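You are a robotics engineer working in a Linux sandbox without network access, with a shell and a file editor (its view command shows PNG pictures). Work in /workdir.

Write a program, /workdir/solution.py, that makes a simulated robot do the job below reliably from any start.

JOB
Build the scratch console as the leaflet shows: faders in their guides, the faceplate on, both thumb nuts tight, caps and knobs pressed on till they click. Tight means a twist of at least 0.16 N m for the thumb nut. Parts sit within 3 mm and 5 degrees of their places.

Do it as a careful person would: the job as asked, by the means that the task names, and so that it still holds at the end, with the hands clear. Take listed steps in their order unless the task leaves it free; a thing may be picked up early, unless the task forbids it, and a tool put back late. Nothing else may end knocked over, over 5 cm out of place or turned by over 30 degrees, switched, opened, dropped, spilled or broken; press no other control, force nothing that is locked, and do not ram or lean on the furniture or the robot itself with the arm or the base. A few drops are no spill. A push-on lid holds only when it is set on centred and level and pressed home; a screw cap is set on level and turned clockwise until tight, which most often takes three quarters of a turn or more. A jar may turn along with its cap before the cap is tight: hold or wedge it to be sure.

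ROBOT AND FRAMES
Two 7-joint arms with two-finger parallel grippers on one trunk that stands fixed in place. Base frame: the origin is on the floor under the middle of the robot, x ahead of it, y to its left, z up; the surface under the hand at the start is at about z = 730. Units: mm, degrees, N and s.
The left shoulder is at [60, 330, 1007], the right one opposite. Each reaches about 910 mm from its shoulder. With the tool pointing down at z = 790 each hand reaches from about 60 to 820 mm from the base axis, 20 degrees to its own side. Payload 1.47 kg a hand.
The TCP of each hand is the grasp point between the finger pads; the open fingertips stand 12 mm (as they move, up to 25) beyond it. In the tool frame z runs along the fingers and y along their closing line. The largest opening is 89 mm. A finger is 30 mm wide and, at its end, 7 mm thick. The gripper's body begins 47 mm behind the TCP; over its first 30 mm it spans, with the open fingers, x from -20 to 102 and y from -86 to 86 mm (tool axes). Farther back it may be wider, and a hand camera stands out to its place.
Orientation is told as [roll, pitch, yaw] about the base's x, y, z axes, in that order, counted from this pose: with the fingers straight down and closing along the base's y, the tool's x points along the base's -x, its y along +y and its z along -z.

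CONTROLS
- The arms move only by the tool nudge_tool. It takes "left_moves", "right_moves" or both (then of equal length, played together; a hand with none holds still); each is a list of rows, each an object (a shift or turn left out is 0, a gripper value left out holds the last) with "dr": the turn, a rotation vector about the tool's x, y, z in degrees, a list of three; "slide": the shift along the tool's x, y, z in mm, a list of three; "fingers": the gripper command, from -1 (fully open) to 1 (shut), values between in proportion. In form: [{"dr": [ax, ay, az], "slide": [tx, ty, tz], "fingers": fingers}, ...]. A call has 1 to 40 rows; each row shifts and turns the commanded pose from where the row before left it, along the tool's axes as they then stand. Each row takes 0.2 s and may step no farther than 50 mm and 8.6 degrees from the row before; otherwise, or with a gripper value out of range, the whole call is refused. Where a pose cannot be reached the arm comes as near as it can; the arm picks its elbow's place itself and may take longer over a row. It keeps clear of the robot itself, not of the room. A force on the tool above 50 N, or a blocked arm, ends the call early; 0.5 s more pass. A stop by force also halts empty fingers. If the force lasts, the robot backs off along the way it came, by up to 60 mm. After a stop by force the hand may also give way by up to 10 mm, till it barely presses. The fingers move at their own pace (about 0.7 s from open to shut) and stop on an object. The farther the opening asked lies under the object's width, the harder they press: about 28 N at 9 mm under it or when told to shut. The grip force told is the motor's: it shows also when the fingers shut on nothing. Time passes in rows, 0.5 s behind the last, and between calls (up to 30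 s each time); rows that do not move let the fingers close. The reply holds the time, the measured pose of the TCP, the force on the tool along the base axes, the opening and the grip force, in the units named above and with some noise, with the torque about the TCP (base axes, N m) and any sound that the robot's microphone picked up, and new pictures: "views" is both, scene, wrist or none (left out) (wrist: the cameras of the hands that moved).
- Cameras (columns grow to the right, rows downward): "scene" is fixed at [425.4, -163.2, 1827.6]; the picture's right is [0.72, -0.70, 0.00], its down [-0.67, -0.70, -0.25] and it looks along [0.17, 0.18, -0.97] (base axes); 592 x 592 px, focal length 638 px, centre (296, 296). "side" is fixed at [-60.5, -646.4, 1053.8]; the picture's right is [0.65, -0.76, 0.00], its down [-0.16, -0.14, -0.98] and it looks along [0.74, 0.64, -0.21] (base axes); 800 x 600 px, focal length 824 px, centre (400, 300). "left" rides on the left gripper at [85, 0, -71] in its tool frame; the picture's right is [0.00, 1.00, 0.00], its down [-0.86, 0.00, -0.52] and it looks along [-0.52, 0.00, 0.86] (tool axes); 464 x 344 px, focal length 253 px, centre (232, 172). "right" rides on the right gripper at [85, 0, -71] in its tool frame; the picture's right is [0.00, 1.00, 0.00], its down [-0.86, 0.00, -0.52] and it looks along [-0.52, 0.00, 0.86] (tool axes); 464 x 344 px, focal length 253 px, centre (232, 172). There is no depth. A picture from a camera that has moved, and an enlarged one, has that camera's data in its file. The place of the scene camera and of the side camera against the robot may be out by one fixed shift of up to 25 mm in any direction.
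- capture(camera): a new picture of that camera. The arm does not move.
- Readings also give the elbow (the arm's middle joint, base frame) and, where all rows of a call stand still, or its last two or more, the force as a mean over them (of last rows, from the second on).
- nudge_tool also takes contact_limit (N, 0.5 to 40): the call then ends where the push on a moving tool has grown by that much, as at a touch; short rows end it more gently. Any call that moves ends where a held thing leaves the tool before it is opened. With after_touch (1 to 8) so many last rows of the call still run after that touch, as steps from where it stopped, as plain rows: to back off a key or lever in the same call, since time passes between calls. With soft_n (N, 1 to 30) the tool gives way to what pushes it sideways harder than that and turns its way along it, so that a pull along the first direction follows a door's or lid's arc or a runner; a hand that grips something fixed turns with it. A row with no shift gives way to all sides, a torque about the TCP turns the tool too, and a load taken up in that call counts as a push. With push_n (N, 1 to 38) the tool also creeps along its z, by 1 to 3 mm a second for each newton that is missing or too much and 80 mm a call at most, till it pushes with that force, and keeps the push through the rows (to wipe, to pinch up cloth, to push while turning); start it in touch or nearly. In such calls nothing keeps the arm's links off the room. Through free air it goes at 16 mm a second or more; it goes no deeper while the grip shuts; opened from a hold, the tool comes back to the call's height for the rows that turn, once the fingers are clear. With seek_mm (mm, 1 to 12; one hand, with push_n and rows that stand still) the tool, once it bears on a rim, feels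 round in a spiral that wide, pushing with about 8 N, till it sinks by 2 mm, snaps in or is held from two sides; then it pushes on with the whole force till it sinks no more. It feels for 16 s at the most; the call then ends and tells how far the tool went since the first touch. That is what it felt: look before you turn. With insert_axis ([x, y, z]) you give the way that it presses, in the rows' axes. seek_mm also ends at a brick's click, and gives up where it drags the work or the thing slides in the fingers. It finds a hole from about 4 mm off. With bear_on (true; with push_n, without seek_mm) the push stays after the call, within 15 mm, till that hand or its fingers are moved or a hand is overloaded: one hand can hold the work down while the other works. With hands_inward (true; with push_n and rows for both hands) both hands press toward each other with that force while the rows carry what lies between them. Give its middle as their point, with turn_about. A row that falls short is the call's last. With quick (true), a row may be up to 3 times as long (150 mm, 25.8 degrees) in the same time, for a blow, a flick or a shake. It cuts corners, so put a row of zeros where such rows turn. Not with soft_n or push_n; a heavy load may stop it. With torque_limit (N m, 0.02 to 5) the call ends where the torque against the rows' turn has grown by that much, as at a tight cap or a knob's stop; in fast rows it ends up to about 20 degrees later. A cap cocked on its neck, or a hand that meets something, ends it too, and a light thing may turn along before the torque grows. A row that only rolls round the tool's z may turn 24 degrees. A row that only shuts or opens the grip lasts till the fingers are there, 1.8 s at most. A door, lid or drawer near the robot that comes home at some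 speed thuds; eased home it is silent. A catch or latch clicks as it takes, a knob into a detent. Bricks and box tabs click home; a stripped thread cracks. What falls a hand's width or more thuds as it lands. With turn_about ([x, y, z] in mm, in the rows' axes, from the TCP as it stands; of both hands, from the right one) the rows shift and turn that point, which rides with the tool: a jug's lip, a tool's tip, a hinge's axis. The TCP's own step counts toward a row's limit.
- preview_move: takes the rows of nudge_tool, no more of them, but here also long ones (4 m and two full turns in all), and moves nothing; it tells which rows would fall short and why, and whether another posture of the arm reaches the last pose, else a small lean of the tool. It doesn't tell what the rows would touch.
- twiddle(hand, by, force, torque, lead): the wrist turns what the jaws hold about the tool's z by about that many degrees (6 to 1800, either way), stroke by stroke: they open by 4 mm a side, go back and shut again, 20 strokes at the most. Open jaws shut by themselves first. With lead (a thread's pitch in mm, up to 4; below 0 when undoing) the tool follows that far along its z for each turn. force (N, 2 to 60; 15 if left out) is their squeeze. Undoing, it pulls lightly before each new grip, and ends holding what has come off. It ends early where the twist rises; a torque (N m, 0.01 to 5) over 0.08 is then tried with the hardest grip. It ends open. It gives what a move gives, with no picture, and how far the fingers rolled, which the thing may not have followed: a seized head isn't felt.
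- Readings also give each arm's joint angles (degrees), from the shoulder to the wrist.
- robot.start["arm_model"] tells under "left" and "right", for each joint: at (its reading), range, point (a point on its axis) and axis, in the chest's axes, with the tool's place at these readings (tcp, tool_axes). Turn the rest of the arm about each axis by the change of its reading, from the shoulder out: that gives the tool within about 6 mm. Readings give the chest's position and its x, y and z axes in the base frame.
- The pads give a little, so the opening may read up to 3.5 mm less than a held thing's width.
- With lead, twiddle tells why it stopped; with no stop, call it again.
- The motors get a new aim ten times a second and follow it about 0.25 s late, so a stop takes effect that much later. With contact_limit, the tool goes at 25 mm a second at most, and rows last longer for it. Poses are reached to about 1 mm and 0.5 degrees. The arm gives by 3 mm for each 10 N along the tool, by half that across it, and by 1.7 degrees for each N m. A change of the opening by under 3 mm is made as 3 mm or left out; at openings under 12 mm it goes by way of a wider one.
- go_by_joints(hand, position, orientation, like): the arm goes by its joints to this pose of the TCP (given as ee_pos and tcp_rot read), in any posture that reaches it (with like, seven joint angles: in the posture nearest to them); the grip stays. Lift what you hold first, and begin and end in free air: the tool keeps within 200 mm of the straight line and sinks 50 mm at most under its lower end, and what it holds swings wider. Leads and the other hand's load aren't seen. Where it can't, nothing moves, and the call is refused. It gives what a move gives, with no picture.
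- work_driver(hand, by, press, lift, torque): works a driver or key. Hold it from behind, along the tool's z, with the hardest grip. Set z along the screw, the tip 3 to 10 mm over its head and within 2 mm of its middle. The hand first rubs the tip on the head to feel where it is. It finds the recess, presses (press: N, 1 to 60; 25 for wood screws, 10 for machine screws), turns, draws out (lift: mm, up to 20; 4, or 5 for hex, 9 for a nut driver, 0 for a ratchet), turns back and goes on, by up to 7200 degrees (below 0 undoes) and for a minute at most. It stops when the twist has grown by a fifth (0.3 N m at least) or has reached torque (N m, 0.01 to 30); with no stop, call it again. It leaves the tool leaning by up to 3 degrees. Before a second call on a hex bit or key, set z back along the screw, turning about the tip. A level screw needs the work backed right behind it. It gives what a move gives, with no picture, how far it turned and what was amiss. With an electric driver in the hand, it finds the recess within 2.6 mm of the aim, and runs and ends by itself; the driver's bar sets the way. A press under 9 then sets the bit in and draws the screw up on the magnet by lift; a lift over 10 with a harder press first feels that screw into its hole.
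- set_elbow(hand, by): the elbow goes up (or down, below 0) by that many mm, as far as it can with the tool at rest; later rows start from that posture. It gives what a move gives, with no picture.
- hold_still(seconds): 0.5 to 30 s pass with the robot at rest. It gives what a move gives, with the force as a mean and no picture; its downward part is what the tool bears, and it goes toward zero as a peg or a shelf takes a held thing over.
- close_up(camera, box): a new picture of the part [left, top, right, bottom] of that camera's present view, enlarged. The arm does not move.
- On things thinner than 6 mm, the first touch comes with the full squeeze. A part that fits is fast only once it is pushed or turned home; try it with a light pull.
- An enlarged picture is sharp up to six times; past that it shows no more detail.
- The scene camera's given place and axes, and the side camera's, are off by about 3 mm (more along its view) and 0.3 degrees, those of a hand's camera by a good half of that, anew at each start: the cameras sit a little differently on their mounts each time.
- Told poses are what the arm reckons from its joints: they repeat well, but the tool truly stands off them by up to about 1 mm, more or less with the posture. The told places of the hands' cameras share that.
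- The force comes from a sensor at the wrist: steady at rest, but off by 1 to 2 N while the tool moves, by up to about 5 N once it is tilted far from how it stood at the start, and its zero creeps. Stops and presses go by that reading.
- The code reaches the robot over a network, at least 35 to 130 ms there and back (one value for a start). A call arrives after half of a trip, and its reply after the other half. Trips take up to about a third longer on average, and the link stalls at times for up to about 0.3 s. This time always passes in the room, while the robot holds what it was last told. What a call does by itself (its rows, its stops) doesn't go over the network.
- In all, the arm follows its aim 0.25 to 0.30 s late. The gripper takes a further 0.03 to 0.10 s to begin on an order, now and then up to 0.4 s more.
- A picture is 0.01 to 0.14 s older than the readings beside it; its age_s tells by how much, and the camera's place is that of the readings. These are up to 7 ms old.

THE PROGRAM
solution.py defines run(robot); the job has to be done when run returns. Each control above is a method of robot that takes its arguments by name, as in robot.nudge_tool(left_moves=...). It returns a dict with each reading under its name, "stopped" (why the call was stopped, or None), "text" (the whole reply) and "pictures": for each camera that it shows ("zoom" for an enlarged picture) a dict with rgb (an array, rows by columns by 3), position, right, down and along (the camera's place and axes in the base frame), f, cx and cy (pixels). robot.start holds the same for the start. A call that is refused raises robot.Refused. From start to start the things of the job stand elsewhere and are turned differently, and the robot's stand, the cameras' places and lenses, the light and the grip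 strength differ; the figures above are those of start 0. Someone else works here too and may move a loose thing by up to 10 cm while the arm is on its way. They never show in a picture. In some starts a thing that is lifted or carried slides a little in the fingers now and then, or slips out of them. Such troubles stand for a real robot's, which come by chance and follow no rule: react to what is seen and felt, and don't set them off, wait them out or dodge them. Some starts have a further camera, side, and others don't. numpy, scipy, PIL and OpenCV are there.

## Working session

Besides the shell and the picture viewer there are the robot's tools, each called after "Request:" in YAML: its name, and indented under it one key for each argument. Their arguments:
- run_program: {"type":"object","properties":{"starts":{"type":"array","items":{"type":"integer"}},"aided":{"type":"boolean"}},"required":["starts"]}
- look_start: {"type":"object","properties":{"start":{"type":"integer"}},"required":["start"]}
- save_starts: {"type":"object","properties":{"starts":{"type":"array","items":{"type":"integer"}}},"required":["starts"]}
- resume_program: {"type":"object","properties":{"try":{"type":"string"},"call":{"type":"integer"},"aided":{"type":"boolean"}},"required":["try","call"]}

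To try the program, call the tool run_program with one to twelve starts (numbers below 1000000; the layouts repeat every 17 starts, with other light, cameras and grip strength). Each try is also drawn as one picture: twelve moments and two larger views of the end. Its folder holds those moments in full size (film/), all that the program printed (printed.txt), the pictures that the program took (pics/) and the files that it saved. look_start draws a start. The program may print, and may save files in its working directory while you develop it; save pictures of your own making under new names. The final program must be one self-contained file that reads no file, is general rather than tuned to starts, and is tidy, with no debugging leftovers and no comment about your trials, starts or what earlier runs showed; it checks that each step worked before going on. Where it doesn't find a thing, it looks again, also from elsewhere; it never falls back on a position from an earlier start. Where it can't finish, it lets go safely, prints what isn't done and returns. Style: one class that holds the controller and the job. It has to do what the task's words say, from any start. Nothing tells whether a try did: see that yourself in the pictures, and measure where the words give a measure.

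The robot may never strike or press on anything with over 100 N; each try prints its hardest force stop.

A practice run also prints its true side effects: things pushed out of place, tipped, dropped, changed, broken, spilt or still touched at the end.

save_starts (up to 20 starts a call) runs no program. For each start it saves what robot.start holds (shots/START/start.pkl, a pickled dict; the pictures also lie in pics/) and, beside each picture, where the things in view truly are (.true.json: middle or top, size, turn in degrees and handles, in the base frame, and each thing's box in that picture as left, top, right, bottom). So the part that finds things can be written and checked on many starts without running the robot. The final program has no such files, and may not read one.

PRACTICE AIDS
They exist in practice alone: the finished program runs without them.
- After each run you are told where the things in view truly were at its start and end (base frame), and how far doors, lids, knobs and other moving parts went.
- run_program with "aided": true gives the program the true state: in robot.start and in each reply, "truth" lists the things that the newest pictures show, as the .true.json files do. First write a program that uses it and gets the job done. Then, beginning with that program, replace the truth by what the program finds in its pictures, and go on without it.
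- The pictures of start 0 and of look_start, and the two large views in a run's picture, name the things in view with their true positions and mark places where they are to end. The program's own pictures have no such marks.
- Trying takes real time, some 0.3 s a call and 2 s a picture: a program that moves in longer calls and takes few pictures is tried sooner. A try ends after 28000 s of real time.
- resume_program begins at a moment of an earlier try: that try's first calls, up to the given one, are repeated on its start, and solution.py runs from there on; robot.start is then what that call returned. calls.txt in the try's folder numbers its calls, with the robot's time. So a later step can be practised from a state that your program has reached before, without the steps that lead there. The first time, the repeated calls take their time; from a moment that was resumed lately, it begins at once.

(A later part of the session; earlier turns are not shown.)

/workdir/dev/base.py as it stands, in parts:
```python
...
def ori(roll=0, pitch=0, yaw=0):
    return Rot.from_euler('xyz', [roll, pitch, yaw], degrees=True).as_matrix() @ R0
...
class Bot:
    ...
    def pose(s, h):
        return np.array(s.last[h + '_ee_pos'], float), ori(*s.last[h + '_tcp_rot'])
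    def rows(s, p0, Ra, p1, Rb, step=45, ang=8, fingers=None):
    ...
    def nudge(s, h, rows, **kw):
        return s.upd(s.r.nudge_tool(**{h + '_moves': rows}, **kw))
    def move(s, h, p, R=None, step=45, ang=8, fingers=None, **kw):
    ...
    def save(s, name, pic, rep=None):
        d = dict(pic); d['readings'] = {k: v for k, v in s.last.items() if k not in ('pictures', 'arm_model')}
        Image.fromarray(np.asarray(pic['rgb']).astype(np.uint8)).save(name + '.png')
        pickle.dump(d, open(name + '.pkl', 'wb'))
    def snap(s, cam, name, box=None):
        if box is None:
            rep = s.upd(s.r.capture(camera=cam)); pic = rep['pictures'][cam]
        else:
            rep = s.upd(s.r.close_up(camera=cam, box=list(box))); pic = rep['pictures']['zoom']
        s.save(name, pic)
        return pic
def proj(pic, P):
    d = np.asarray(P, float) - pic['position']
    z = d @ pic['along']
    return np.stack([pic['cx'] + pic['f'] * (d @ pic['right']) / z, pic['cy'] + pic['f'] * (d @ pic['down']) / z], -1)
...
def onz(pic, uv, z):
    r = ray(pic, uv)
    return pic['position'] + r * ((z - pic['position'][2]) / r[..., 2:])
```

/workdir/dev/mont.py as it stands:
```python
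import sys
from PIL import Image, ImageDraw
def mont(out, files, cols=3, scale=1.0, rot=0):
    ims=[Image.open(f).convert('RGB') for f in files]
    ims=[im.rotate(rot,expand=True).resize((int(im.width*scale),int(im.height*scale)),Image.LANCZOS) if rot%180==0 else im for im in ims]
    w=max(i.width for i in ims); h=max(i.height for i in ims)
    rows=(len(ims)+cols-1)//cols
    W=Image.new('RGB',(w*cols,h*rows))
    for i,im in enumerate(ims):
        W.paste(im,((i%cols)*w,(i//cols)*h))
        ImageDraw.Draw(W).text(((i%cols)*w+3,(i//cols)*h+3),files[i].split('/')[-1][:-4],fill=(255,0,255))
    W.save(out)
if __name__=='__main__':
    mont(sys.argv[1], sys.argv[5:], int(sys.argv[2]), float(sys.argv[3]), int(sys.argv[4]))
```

Request:
run_program:
  starts: [0]
  aided: true

```text
start 0: the program ran to its end; ended at 28 s after 43 calls; force stops 0; side effects: none; picture: runs/003_start0/film.png
truly, at the start (base frame, mm): channel fader middle [546.0, -285.0, 751.0], turned 167.0 degrees; channel fader middle [478.0, -3.0, 751.0], turned -42.0 degrees; crossfader middle [797.0, -221.0, 751.0], turned -42.0 degrees; faceplate middle [665.0, 322.0, 740.0], turned -173.0 degrees; channel fader cap middle [570.0, -144.0, 736.0], turned 129.0 degrees; channel fader cap middle [602.0, -300.0, 736.0], turned 147.0 degrees; crossfader cap middle [700.0, -309.0, 736.0], turned 80.0 degrees; thumb nut middle [651.0, -85.0, 739.0], turned 5.0 degrees; thumb nut middle [743.0, -111.0, 739.0], turned -20.0 degrees; filter knob middle [463.0, -317.0, 740.0], turned -91.0 degrees; master knob middle [706.0, -235.0, 740.0], turned -176.0 degrees; filter knob middle [725.0, -191.0, 740.0], turned 47.0 degrees; console chassis middle [680.0, 50.0, 773.0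], turned -90.0 degrees
truly, at the end (base frame, mm): channel fader middle [546.0, -285.0, 751.0], turned 167.0 degrees; channel fader middle [478.0, -3.0, 751.0], turned -42.0 degrees; crossfader middle [797.0, -221.0, 751.0], turned -42.0 degrees; faceplate middle [665.0, 322.0, 740.0], turned -173.0 degrees; channel fader cap middle [570.0, -144.0, 736.0], turned 129.0 degrees; channel fader cap middle [602.0, -300.0, 736.0], turned 147.0 degrees; crossfader cap middle [700.0, -309.0, 736.0], turned 80.0 degrees; thumb nut middle [651.0, -85.0, 739.0], turned 5.0 degrees; thumb nut middle [743.0, -111.0, 739.0], turned -20.0 degrees; filter knob middle [463.0, -317.0, 740.0], turned -91.0 degrees; master knob middle [706.0, -235.0, 740.0], turned -176.0 degrees; filter knob middle [725.0, -191.0, 740.0], turned 47.0 degrees; console chassis middle [680.0, 50.0, 773.0], turned -90.0 degrees; console leaflet middle [971.0, 119.0, 863.0], turned -88.0 degrees
left to [ 400  330 1070] [0.  0.1 0.2] at [ 400.1  329.  1070.6] [0.0, 0.0, 0.2] [40.3, -32.3, -29.9, 125.0, -15.5, 84.0, -163.8] F [0.1, 0.0, 0.1] open 88.8 t 2.4
right to [760  60 960] [  0. -30.   0.] at [760.2  59.2 962.3] [0.0, -30.1, 0.0] [48.0, 63.8, -44.5, 39.1, 26.5, 58.8, -154.4] F [0.2, 0.5, 0.9] open 88.8 t 5.3
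right to [640  50 900] [0. 0. 0.] at [639.9  50.6 898.6] [0.0, 0.1, 0.1] [48.8, 58.3, -37.6, 46.8, 31.7, 82.5, -157.9] F [0.1, 0.0, 0.0] open 88.8 t 8.2
2.16 times; it has an f, cx and cy of its own
right to [ 560 -285  900] [0. 0. 0.] at [ 559.3 -285.1  899.9] [0.0, 0.1, -0.3] [9.6, 10.2, -4.7, 115.9, 1.1, 54.0, -175.4] F [0.2, -0.1, -0.1] open 88.8 t 12.2
right to [ 560 -285  810] [0. 0. 0.] at [ 559.8 -284.3  809.4] [0.0, 0.0, 0.3] [5.8, 19.0, -0.6, 120.6, 0.3, 40.3, -175.3] F [0.3, -0.2, 0.1] open 88.8 t 13.4
right to [ 680 -260  810] [0. 0. 0.] at [ 680.1 -259.8  810.2] [0.0, 0.1, -0.3] [5.9, 39.6, 0.7, 86.9, -0.5, 53.5, -173.0] F [-0.1, -0.2, 0.0] open 88.8 t 15.4
right to [ 640 -130  860] [0. 0. 0.] at [ 639.5 -131.8  860.1] [0.1, 0.0, 0.2] [17.3, 33.4, 1.9, 88.7, -1.2, 57.9, -160.7] F [0.1, -0.1, 0.1] open 88.8 t 18.9
right to [ 660 -300  860] [0. 0. 0.] at [ 660.4 -297.3  859.7] [-0.1, -0.1, 0.1] [-0.7, 31.2, 4.8, 92.4, -3.1, 56.5, -175.1] F [0.2, 0.0, 0.1] open 88.8 t 21.8
right to [ 660 -300  830] [  0.   0. 120.] at [ 660.2 -299.4  851. ] [-0.1, -0.2, 35.9] [-47.9, 82.8, 96.2, 87.5, -83.1, 96.3, -175.5] F [-0.2, -0.1, 0.4] open 88.8 t 23.7
2.46 times; it has an f, cx and cy of its own
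left to [640 322 950] [0. 0. 0.] at [639.3 323.2 950.8] [0.0, 0.1, 0.1] [135.9, -35.1, -120.5, 89.5, -31.1, 73.6, -159.9] F [0.0, 0.0, 0.1] open 88.8 t 27.7
3.65 times; it has an f, cx and cy of its own
```

```bash
cd /workdir/runs/003_start0; python3 ../../dev/mont.py ../../tmp/m.png 3 1.2 180 leaf_r.png leaf0.png leaf1.png leaf2.png leaf3.png leaf4.png; python3 ../../dev/mont.py ../../tmp/m2.png 3 1.2 180 ch.png ch0.png ch1.png ch2.png ch3.png ch4.png ch5.png plate.png plate_c.png;  python3 ../../dev/mont.py ../../tmp/m3.png 4 1 180 a.png fader.png cap1.png b.png cap2.png knob1.png knob2.png cross.png cap1b.png nut.png cap0.png d.png cap1c.png cap2c.png faderc.png plate_a.png
```

```text
(no output)
```

View /workdir/tmp/m.png

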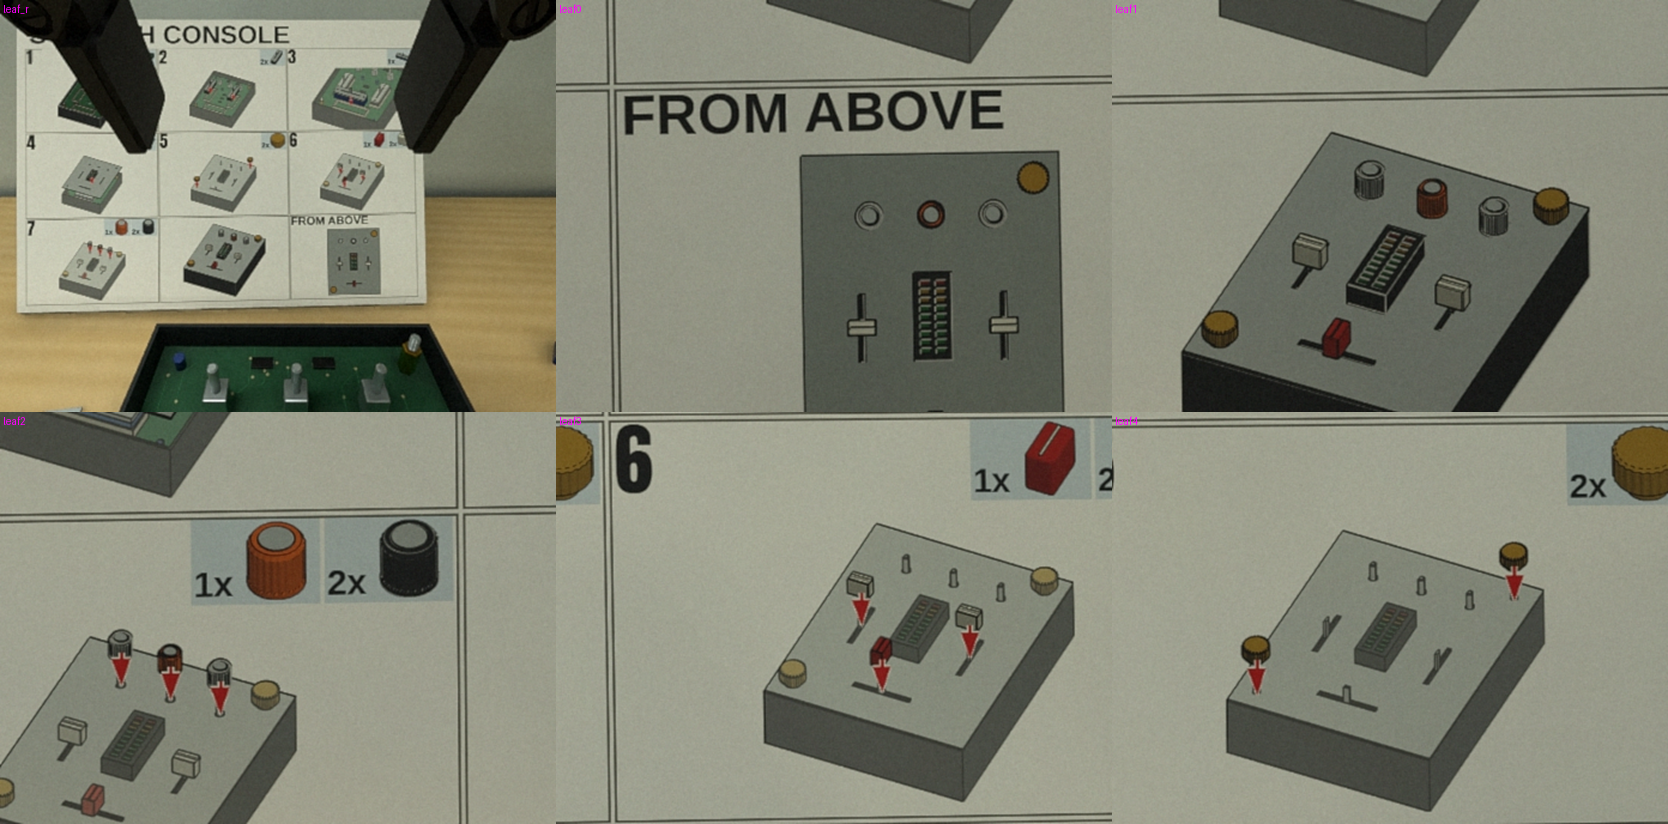

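View /workdir/tmp/m2.png

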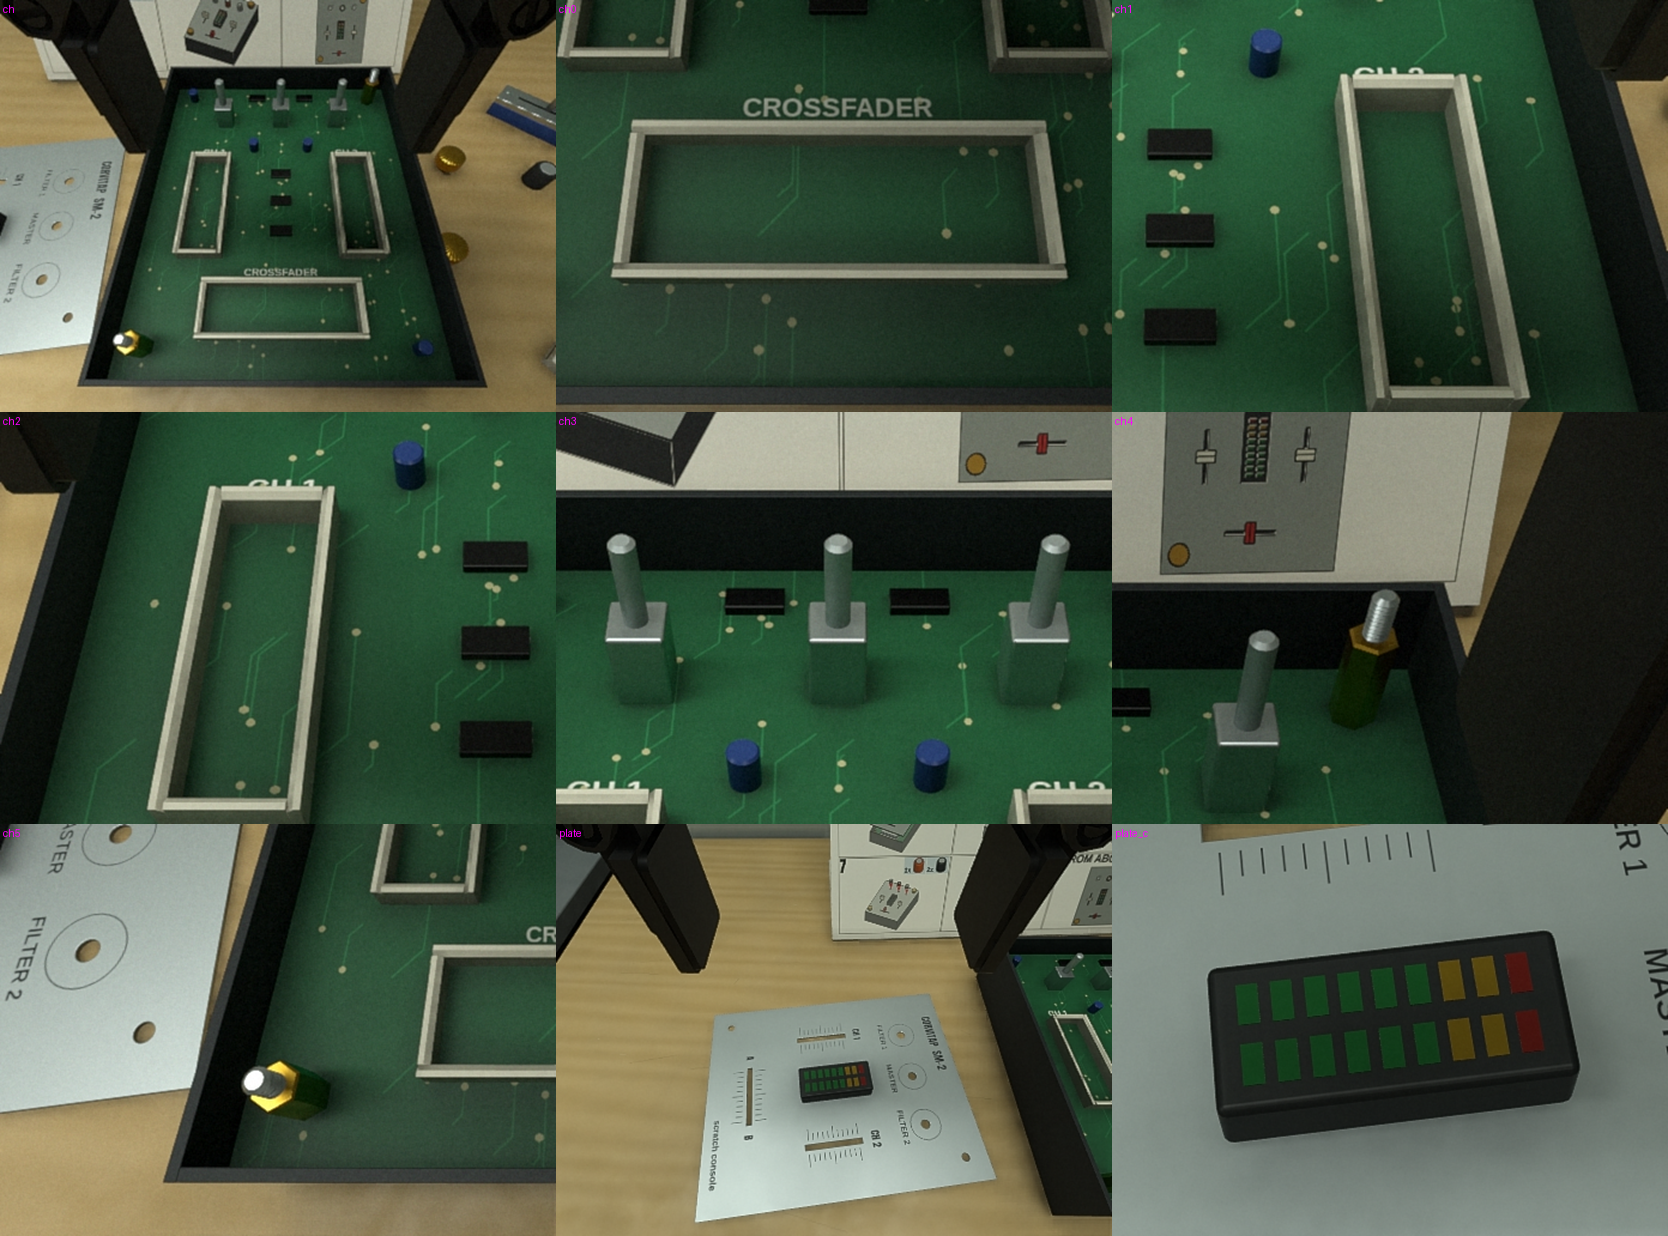

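View /workdir/tmp/m3.png

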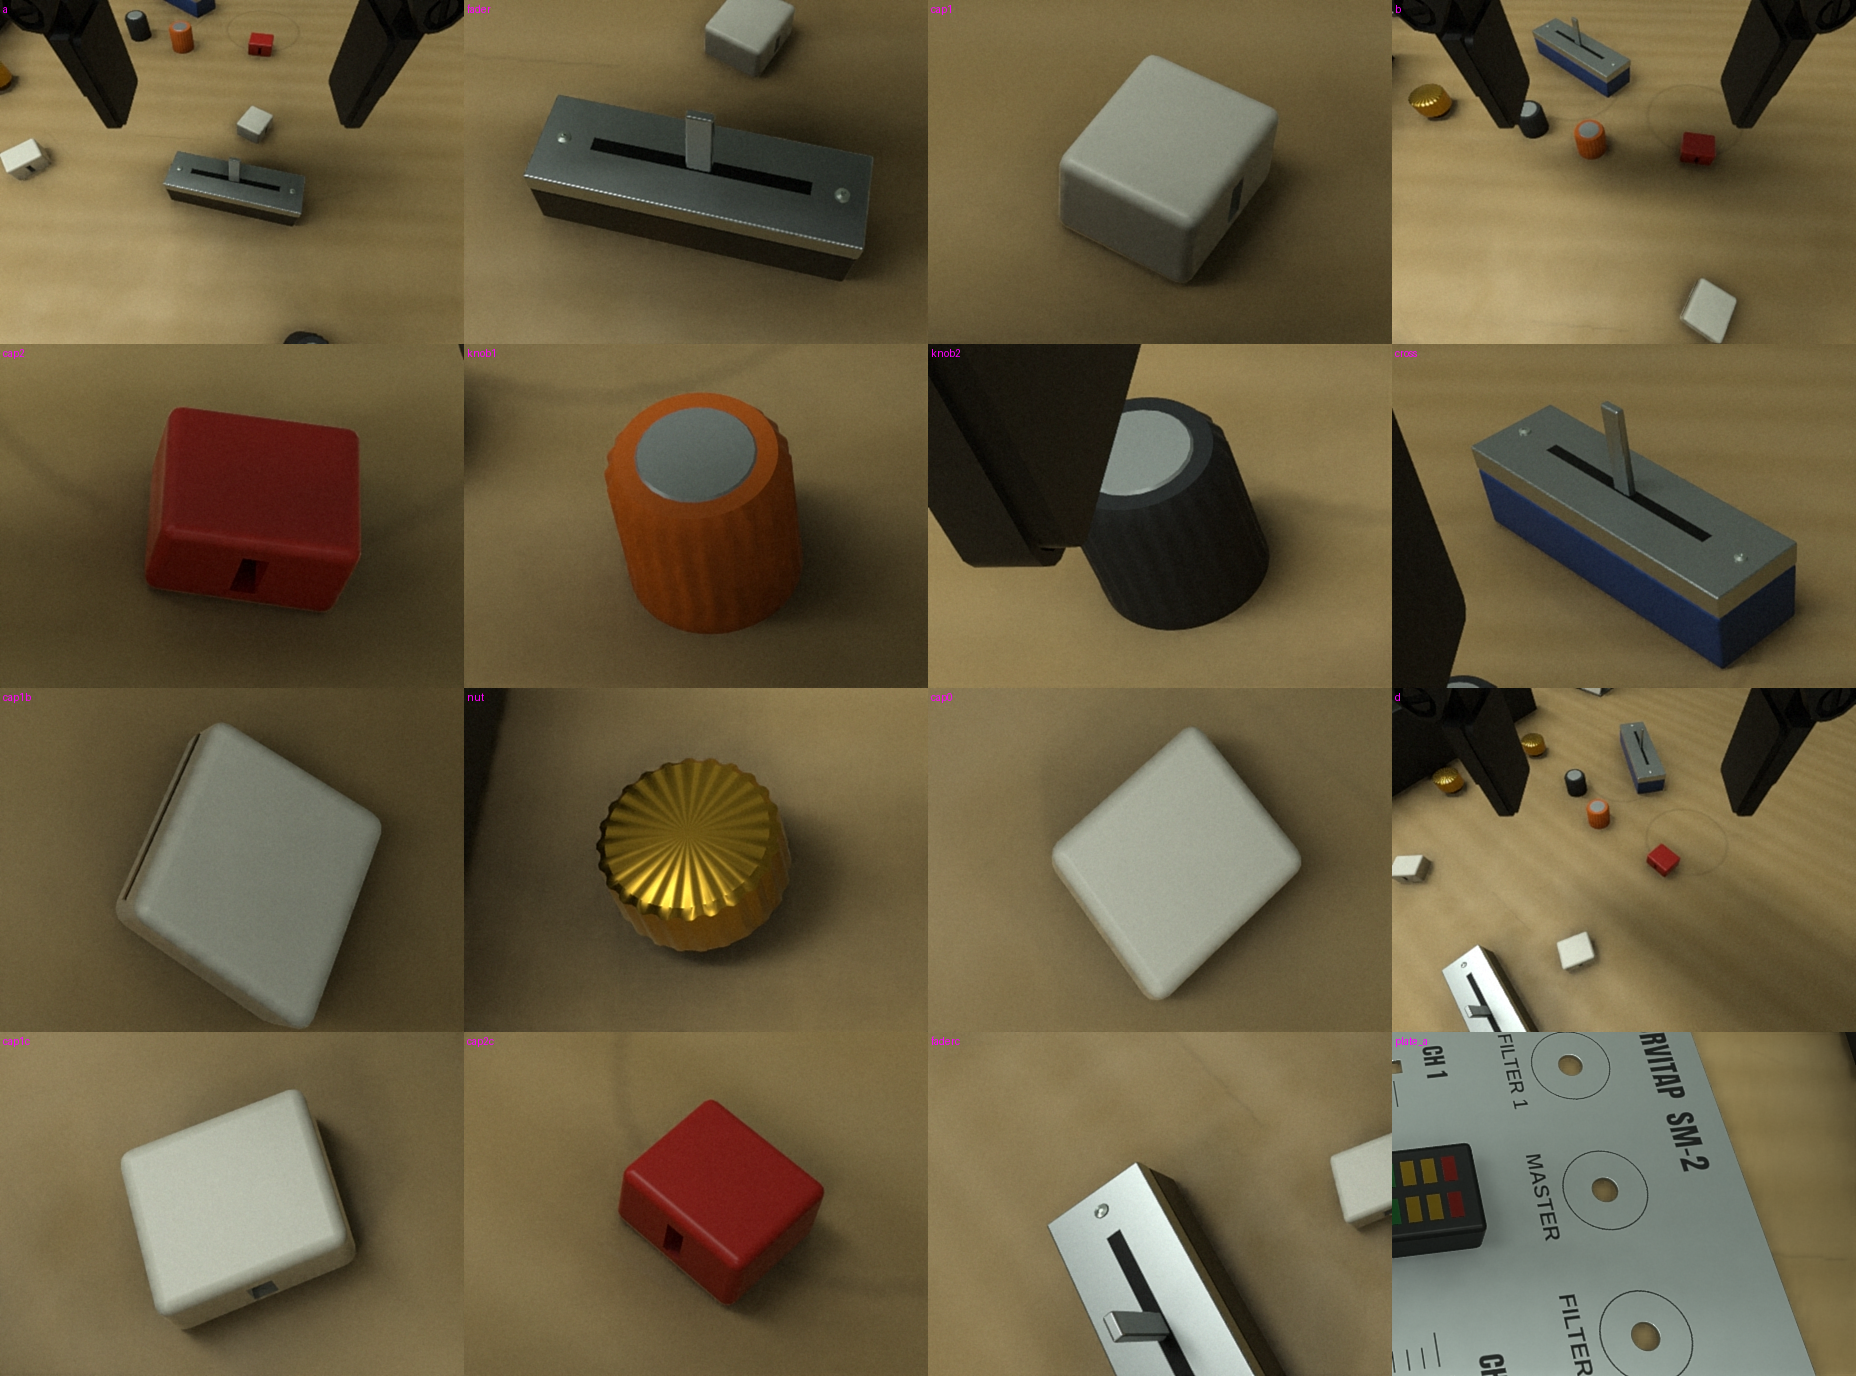

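```bash
cd /workdir; cat >> dev/base.py <<'EOF'
def zoom_at(b, cam, P, mm, name):
    p, R = b.pose(cam)
    pos = p + R @ np.array([85., 0, -71]); 
    c = dict(position=pos, right=R @ np.array([0,1.,0]), down=R @ np.array([-0.857,0,-0.515]), along=R @ np.array([-0.515,0,0.857]), f=253.2, cx=232, cy=172)
    uv = proj(c, P); d = (np.array(P) - pos) @ c['along']
    hw = min(232, max(mm * 253.2 / d / 2, 464 / 12)); hh = hw * 344 / 464
    u = np.clip(uv[0], hw, 464 - hw); v = np.clip(uv[1], hh, 344 - hh)
    return b.snap(cam, name, [u - hw, v - hh, u + hw, v + hh])
def truth(b, name):
    return [t for t in b.r.start['truth'] if t['name'] == name]
EOF
cat > dev/e3.py <<'EOF'
def run(robot):
    b = Bot(robot)
    c = np.array(truth(b, 'console chassis')[0]['centre']); c[2] = 0
    b.move('left', [400, 330, 1070])
    b.move('right', c + [-123, 20, 900], ori(0, 0, -90), fingers=0.3)
    b.snap('right', 'a'); b.snap('side', 'a_side')
    b.move('right', c + [-123, 20, 808], ori(0, 0, -90), contact_limit=10)
    b.nudge('right', [dict(fingers=1)]); print(b.last['text'])
    b.snap('right', 'b'); b.snap('side', 'b_side')
    for i in range(3):
        p, R = b.pose('right')
        b.nudge('right', b.rows(p, R, p + [-10, 0, 0], R, step=5), contact_limit=30); print(b.last['stopped'], b.last['right_ee_pos'], b.last['right_ft_force'], b.last['right_torque'])
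        if b.last['stopped']: break
    else:
        p, R = b.pose('right')
        b.nudge('right', b.rows(p, R, p + [-100, -30, 0], R, step=10)); print(b.last['text'])
    b.snap('right', 'c'); b.snap('side', 'c_side')
    b.nudge('right', [dict(fingers=0.3)]); 
    p, R = b.pose('right')
    b.move('right', p + [0, 0, 80])
    c = p + [123, -20, 0]; c[2] = 0
    for k, yaw in enumerate([0, -90, -180, -270]):
        R = ori(0, 0, yaw)
        b.move('right', c + [0, 0, 900], R, fingers=-1)
        b.snap('right', 'v%d' % k)
        for i, P in enumerate([(-85,0,780),(0,-55,780),(0,55,780),(80,0,800),(110,-85,800),(-110,85,800)]):
            zoom_at(b, 'right', c + P, 130, 'v%d_%d' % (k, i))
    print([t for t in b.last['truth'] if t['name'] == 'console chassis'])
EOF
cat dev/base.py dev/e3.py > solution.py
```

```text
(no output)
```

Request:
run_program:
  starts: [14]
  aided: true

```text
start 14: the program ran to its end; ended at 37 s after 48 calls; force stops 0; side effects: none; picture: runs/004_start14/film.png
truly, at the start (base frame, mm): channel fader middle [634.0, -181.0, 751.0], turned 175.0 degrees; channel fader middle [756.0, -258.0, 751.0], turned -111.0 degrees; crossfader middle [691.0, -388.0, 751.0], turned 5.0 degrees; faceplate middle [705.0, 289.0, 740.0], turned 127.0 degrees; channel fader cap middle [567.0, -234.0, 736.0], turned -91.0 degrees; channel fader cap middle [868.0, -198.0, 736.0], turned 78.0 degrees; crossfader cap middle [676.0, -276.0, 736.0], turned 54.0 degrees; thumb nut middle [766.0, -145.0, 739.0], turned 106.0 degrees; thumb nut middle [614.0, -291.0, 739.0], turned 94.0 degrees; filter knob middle [744.0, -316.0, 740.0], turned -139.0 degrees; master knob middle [854.0, -103.0, 740.0], turned 28.0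 degrees; filter knob middle [447.0, -234.0, 740.0], turned -158.0 degrees; console chassis middle [680.0, 0.0, 773.0], turned -90.0 degrees
truly, at the end (base frame, mm): channel fader middle [634.0, -181.0, 751.0], turned 175.0 degrees; channel fader middle [756.0, -258.0, 751.0], turned -111.0 degrees; crossfader middle [691.0, -388.0, 751.0], turned 5.0 degrees; faceplate middle [705.0, 289.0, 740.0], turned 127.0 degrees; channel fader cap middle [567.0, -234.0, 736.0], turned -91.0 degrees; channel fader cap middle [868.0, -198.0, 736.0], turned 78.0 degrees; crossfader cap middle [676.0, -276.0, 736.0], turned 54.0 degrees; thumb nut middle [766.0, -145.0, 739.0], turned 106.0 degrees; thumb nut middle [614.0, -291.0, 739.0], turned 94.0 degrees; filter knob middle [744.0, -316.0, 740.0], turned -139.0 degrees; master knob middle [854.0, -103.0, 740.0], turned 28.0 degrees; filter knob middle [447.0, -234.0, 740.0], turned -158.0 degrees; console chassis middle [562.0, -17.0, 773.0], turned -84.0 degrees; console leaflet middle [1004.0, 28.0, 863.0], turned -88.0 degrees
, 81.4, -175.1]
left_elbow: [-24.1, 360.1, 1291.1]
right_ee_pos: [556.5, 19.5, 806.9]
right_tcp_rot: [0.2, -0.2, -90.0]
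right_ft_force: [-2.6, -0.6, 0.0]
right_mean force: [-1.54, -0.61, 0.54]
right_torque: [-0.03, 0.02, -0.04]
right_opening: 2.9
right_finger_force: 20.6
right_joint angles: [173.4, -54.4, -122.1, 89.5, -49.8, 64.8, -27.1]
right_elbow: [318.0, -315.1, 1154.9]
right joints allow a turn about the tool's z of: [200.0, -150.0]
chest position: [-0.1, 0.0, 1006.8]
chest axes: [[1.0, 0.0, 0.0001], [0.0, 1.0, 0.0], [-0.0001, 0.0, 1.0]]
None [554.6, 17.8, 807.4] [11.1, 3.3, 0.3] [0.21, -0.09, 0.38]
None [546.6, 16.2, 807.6] [12.8, 0.4, -0.4] [0.04, -0.12, 0.5]
None [537.0, 15.7, 807.9] [13.2, -0.2, -0.4] [0.12, -0.09, 0.47]
clock: 18.1
left_ee_pos: [401.5, 328.8, 1069.6]
left_tcp_rot: [-0.1, 0.0, 0.0]
left_ft_force: [0.2, -0.1, 0.3]
left_torque: [0.01, 0.04, 0.0]
left_opening: 88.7
left_finger_force: 0.1
left_joint angles: [13.4, -27.4, -10.3, 125.6, -4.7, 81.4, -175.1]
left_elbow: [-24.1, 360.1, 1291.1]
right_ee_pos: [437.1, -10.9, 811.9]
right_tcp_rot: [1.4, 0.2, -89.2]
right_ft_force: [13.6, 4.6, -6.2]
right_torque: [-0.04, -0.09, 0.69]
right_opening: 5.6
right_finger_force: 22.5
right_joint angles: [157.5, -40.2, -111.6, 120.2, -49.6, 53.2, -16.5]
right_elbow: [267.0, -363.2, 1217.9]
right joints allow a turn about the tool's z of: [200.0, -170.0]
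chest position: [0.2, 0.0, 1006.8]
chest axes: [[1.0, 0.0, -0.0003], [0.0, 1.0, 0.0], [0.0003, 0.0, 1.0]]
right to [436.5 -10.6 892.1] [  1.2   0.1 -89. ] at [429.3  -9.6 889.9] [0.4, 0.3, -90.0] [149.5, -35.1, -99.3, 117.7, -40.1, 62.0, -20.6] F [0.7, -0.3, -0.2] open 30.8 t 21.2
right to [559.5 -30.6 900. ] [0. 0. 0.] at [559.9 -31.4 899.7] [-0.1, 0.3, -0.1] [157.9, -57.2, -100.1, 90.7, -56.7, 81.4, -116.9] F [0.0, -0.4, -0.1] open 88.7 t 24.2
right to [559.5 -30.6 900. ] [  0.   0. -90.] at [559.4 -29.7 899.7] [0.0, -0.3, -90.0] [161.7, -46.6, -111.6, 92.0, -45.1, 73.3, -32.0] F [0.0, -0.2, -0.2] open 88.7 t 28.3
right to [559.5 -30.6 900. ] [   0.    0. -180.] at [558.8 -30.8 899.8] [-0.1, 0.2, -179.9] [166.6, -38.3, -122.6, 93.8, -34.6, 67.1, 52.2] F [-0.3, -0.1, -0.4] open 88.7 t 32.3
right to [559.5 -30.6 900. ] [ 0.  0. 90.] at [560.3 -30.8 900.2] [0.0, 0.1, 89.8] [168.2, -37.6, -124.6, 93.2, -33.1, 67.1, 141.5] F [0.1, -0.2, -0.1] open 88.7 t 36.3
[{'name': 'console chassis', 'centre': [562.0, -17.0, 773.0], 'size': [200.0, 250.0, 86.0], 'yaw': -84.0, 'tilt': 0, 'foot_top_z': [730.0, 816.0]}]
```

```bash
cd /workdir
cd runs/004_start14; python3 ../../dev/mont.py ../../tmp/m.png 4 1 180 v0.png v1.png v2.png v3.png v1_0.png v1_1.png v1_2.png v1_3.png v2_0.png v2_3.png v2_4.png v3_5.png;  python3 ../../dev/mont.py ../../tmp/m2.png 2 1 0 a_side.png b_side.png
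```

```text
(no output)
```

View /workdir/tmp/m.png

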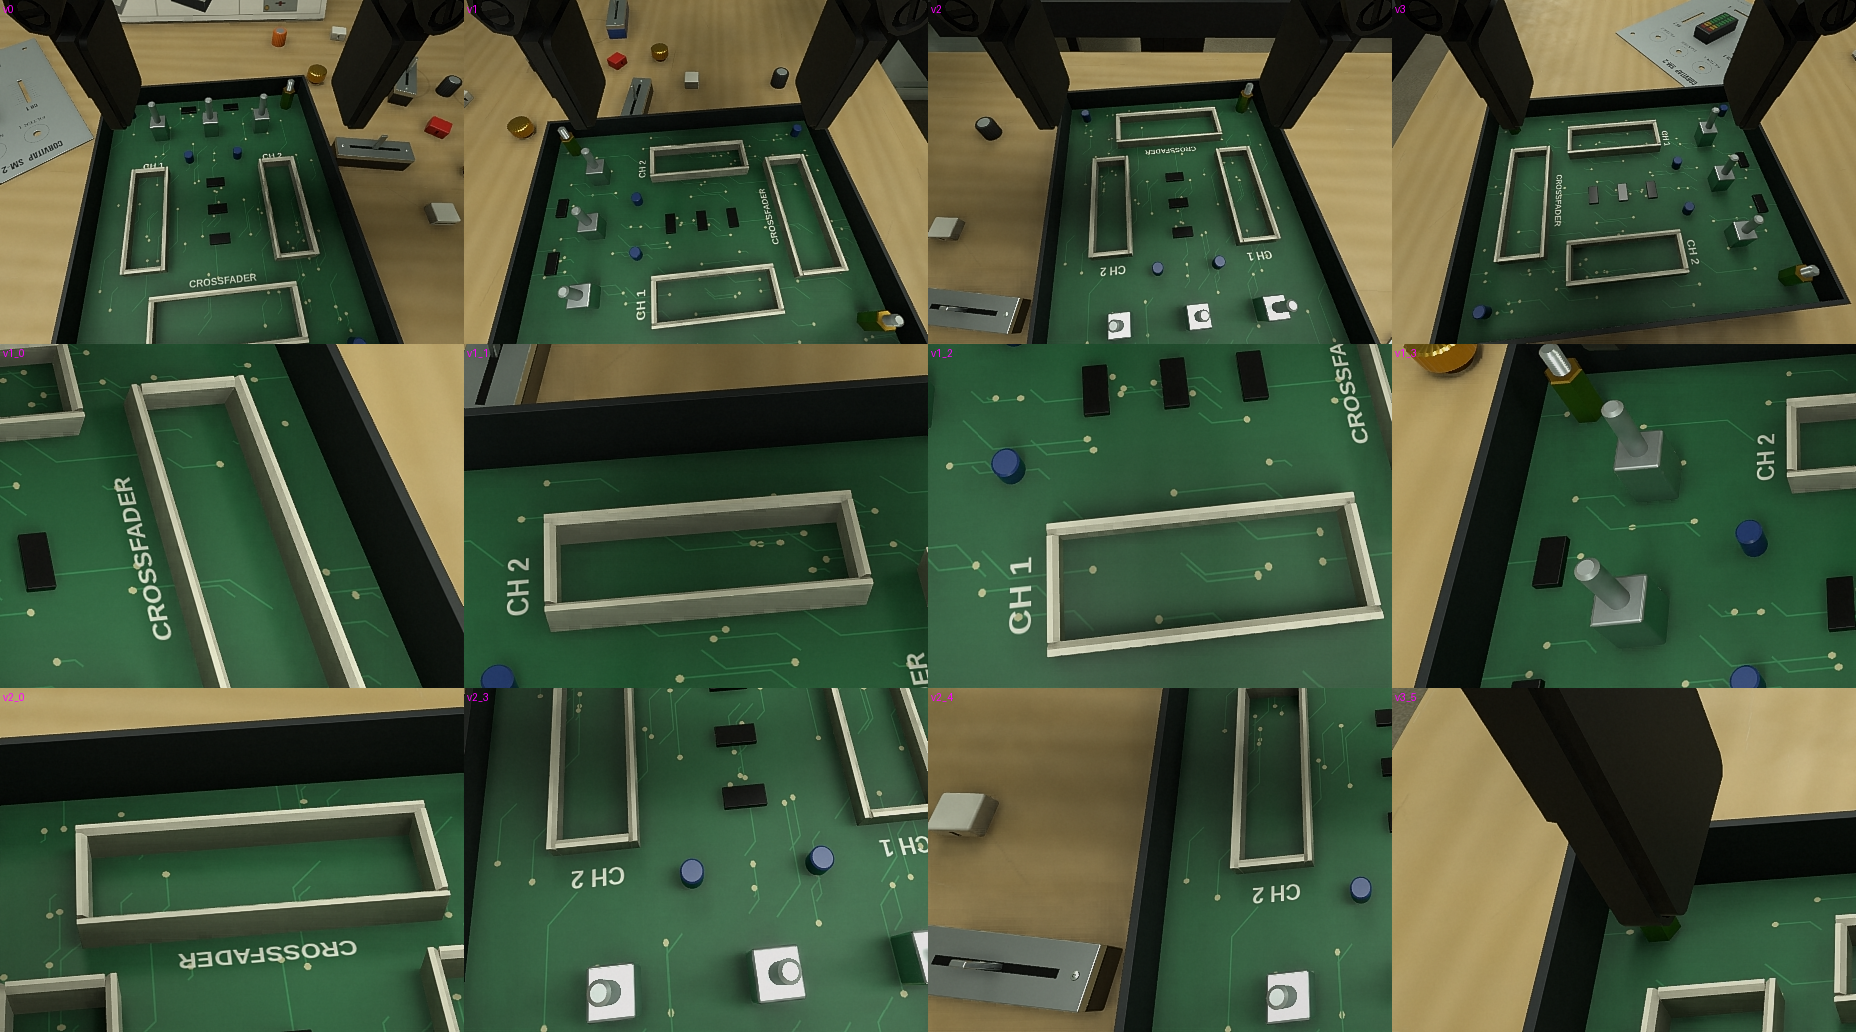

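View /workdir/tmp/m2.png

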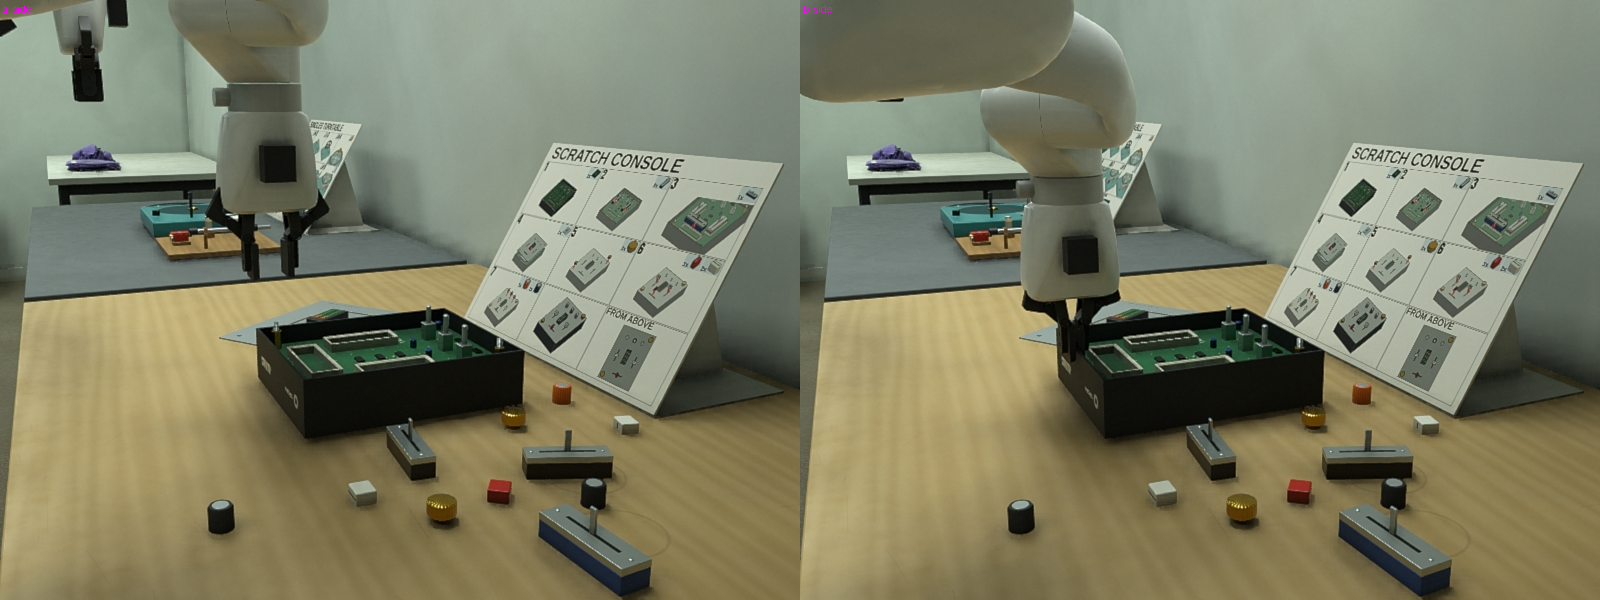

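```bash
cd /workdir; cat > dev/geo1.py <<'EOF'
import sys; sys.path.insert(0,'dev')
from base import *
from scipy.optimize import least_squares
from scipy.spatial import cKDTree
def load(f): return pickle.load(open(f,'rb'))
def toolR(p,h='right'): return ori(*p['readings'][h+'_tcp_rot'])
def corrected(p, c):
    q=dict(p); A=np.stack([p['right'],p['down'],p['along']],1)
    q['position']=p['position']+A@c[:3]; A2=A@Rot.from_rotvec(np.radians(c[3:6])).as_matrix()
    q['right'],q['down'],q['along']=A2.T
    return q
def rect(p,z,c,yaw,half,res):
    n=[int(2*half[0]/res),int(2*half[1]/res)]
    a=half[0]-(np.arange(n[0])+.5)*res; b=half[1]-(np.arange(n[1])+.5)*res
    A,B=np.meshgrid(a,b,indexing='ij'); cs,sn=np.cos(np.radians(yaw)),np.sin(np.radians(yaw))
    P=np.stack([c[0]+cs*A-sn*B,c[1]+sn*A+cs*B,np.full_like(A,z)],-1)
    uv=(proj(p,P)-0.5).astype(np.float32)
    return cv2.remap(np.asarray(p['rgb']),uv[...,0],uv[...,1],cv2.INTER_CUBIC)
def dots(p):
    im=p['rgb'].astype(float); r=im[...,0]; bg=cv2.medianBlur(p['rgb'],21).astype(float)
    m=(r-bg[...,0]>35)&(bg[...,1]>1.3*bg[...,0])&(im[...,0]>im[...,2]*1.1)
    n,l,st,ce=cv2.connectedComponentsWithStats(m.astype(np.uint8))
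    out=[]
    for i in range(1,n):
        w,h,a=st[i,2:5]
        if 15<a<200 and 0.55<w/h<1.8 and a>0.65*w*h: out.append(ce[i]+0.5)
    return np.array(out).reshape(-1,2)
if __name__=='__main__':
    D='runs/004_start14/'
    ps=[load(D+'v%d_%d.pkl'%(k,i)) for k in range(4) for i in range(6)]
    ds=[dots(p) for p in ps]; print([len(d) for d in ds])
    best=[]
    for z in np.arange(760,780,1.):
        P=np.concatenate([onz(p,d,z) for p,d in zip(ps,ds) if len(d)]); v=np.concatenate([[i//6]*len(d) for i,d in enumerate(ds)])
        pr=cKDTree(P).query_pairs(1.5,output_type='ndarray'); best.append(((v[pr[:,0]]!=v[pr[:,1]]).sum(),z))
    print(best); z=max(best)[1]
    x=np.r_[np.zeros(6),z]
    def pts(x): return np.concatenate([onz(corrected(p,x),d,x[6]) for p,d in zip(ps,ds) if len(d)])
    for rad in (3,2,1.2,0.8):
        pr=cKDTree(pts(x)).query_pairs(rad,output_type='ndarray'); pr=pr[v[pr[:,0]]!=v[pr[:,1]]]
        def res(x):
            P=pts(x); return np.r_[(P[pr[:,0]]-P[pr[:,1]])[:,:2].ravel(), x[:3]*0.3, x[3:6]*1]
        s=least_squares(res,x,loss='soft_l1',f_scale=0.3); x=s.x; print(len(pr),x.round(2),np.median(abs(s.fun)))
    np.save('tmp/cal14.npy',x)
    p=ps[0]; R=toolR(p); print(R.T@(p['position']-p['readings']['right_ee_pos']), R.T@p['along'],R.T@p['right'])
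    for k in range(4):
        p=ps[k*6]; R=toolR(p); print(R.T@(p['position']-p['readings']['right_ee_pos']), R.T@p['along'],R.T@p['right'])
EOF
python3 dev/geo1.py; python3 - <<'EOF'
import pickle,numpy as np,sys
sys.path.insert(0,'/workdir/dev')
from base import *
for s in range(6):
    d=pickle.load(open(f'/workdir/shots/{s}/start.pkl','rb'))
    for h in ('left','right'):
        p=d['pictures'][h]; R=ori(*d[h+'_tcp_rot']); print(s,h,(R.T@(p['position']-d[h+'_ee_pos'])).round(2),(R.T@p['along']).round(4),(R.T@p['right']).round(4))
EOF
```

```text
[29, 14, 20, 16, 3, 18, 19, 13, 20, 14, 3, 17, 14, 11, 19, 23, 6, 5, 13, 14, 22, 19, 11, 5]
[(np.int64(9), np.float64(760.0)), (np.int64(9), np.float64(761.0)), (np.int64(10), np.float64(762.0)), (np.int64(9), np.float64(763.0)), (np.int64(1), np.float64(764.0)), (np.int64(1), np.float64(765.0)), (np.int64(2), np.float64(766.0)), (np.int64(3), np.float64(767.0)), (np.int64(2), np.float64(768.0)), (np.int64(2), np.float64(769.0)), (np.int64(10), np.float64(770.0)), (np.int64(8), np.float64(771.0)), (np.int64(13), np.float64(772.0)), (np.int64(18), np.float64(773.0)), (np.int64(17), np.float64(774.0)), (np.int64(14), np.float64(775.0)), (np.int64(19), np.float64(776.0)), (np.int64(9), np.float64(777.0)), (np.int64(7), np.float64(778.0)), (np.int64(6), np.float64(779.0))]
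50 [ 3.0000e-01  5.6000e+00  1.1141e+02 -8.0000e-02 -2.0000e-02 -2.0000e-02
  8.2625e+02] 0.3341004575464446
988 [ 6.2000e-01 -7.2640e+01  2.8525e+02  5.8990e+01  8.7000e-01  1.5600e+00
  6.8877e+02] 0.1671469869968405
45284 [ 6.2000e-01 -7.9850e+01  2.9726e+02  3.0180e+01 -9.0030e+01  1.1210e+02
  6.7475e+02] 0.18176756215897427
44801 [ 6.2000e-01 -8.0290e+01  2.9797e+02  3.1300e+01 -8.9250e+01  1.1003e+02
  6.7392e+02] 0.18011941510155793
[ 84.76976982  -0.37027599 -70.45657542] [-0.51669652 -0.00171167  0.85621062] [-7.71936162e-04  1.00000707e+00  1.55066501e-03]
[ 84.76976982  -0.37027599 -70.45657542] [-0.51669652 -0.00171167  0.85621062] [-7.71936162e-04  1.00000707e+00  1.55066501e-03]
[ 83.83023395   0.3        -70.83990313] [-0.51712553 -0.001       0.85591938] [0.00181202 1.         0.00229054]
[ 85.84578812   0.82600138 -70.70232234] [-0.51798949  0.0012941   0.85539613] [ 1.95011624e-03  1.00000569e+00 -4.38523831e-04]
[ 85.82169488  -0.69914639 -70.75032072] [-0.51718815  0.00270012  0.85579864] [ 0.00259345  0.99999705 -0.00159548]
0 left [ 84.23  -0.91 -70.95] [-5.161e-01 -2.000e-04  8.565e-01] [-0.0023  1.     -0.0012]
0 right [ 85.78   0.5  -70.75] [-5.150e-01  1.000e-04  8.572e-01] [-0.0028  1.     -0.0018]
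1 left [ 86.2   0.4 -71. ] [-0.518   0.      0.8554] [-1.4e-03  1.0e+00 -9.0e-04]
1 right [ 84.1  -0.4 -70.7] [-5.190e-01 -5.000e-04  8.547e-01] [-1.1e-03  1.0e+00 -1.0e-04]
2 left [ 8.41e+01 -5.00e-02 -7.15e+01] [-5.175e-01 -2.000e-04  8.557e-01] [-1.1e-03  1.0e+00 -4.0e-04]
2 right [ 85.98   0.2  -70.45] [-5.176e-01 -6.000e-04  8.556e-01] [-3.e-04  1.e+00  5.e-04]
3 left [ 83.8   0.6 -70.8] [-0.5172 -0.0012  0.8559] [-4.e-04  1.e+00  1.e-03]
3 right [ 85.88  -0.6  -70.85] [-0.5174 -0.0009  0.8557] [3.0e-04 1.0e+00 1.2e-03]
4 left [ 86.1  -0.7 -71.1] [-0.5172  0.0014  0.8558] [ 1.7e-03  1.0e+00 -6.0e-04]
4 right [ 84.7    0.32 -70.6 ] [-0.5163  0.0012  0.8563] [ 7.e-04  1.e+00 -9.e-04]
5 left [ 83.58  -0.13 -71.15] [-5.168e-01  6.000e-04  8.561e-01] [-0.0011  1.     -0.0014]
5 right [ 86.08   0.37 -70.75] [-5.171e-01 -1.000e-04  8.559e-01] [-1.e-03  1.e+00 -5.e-04]
```

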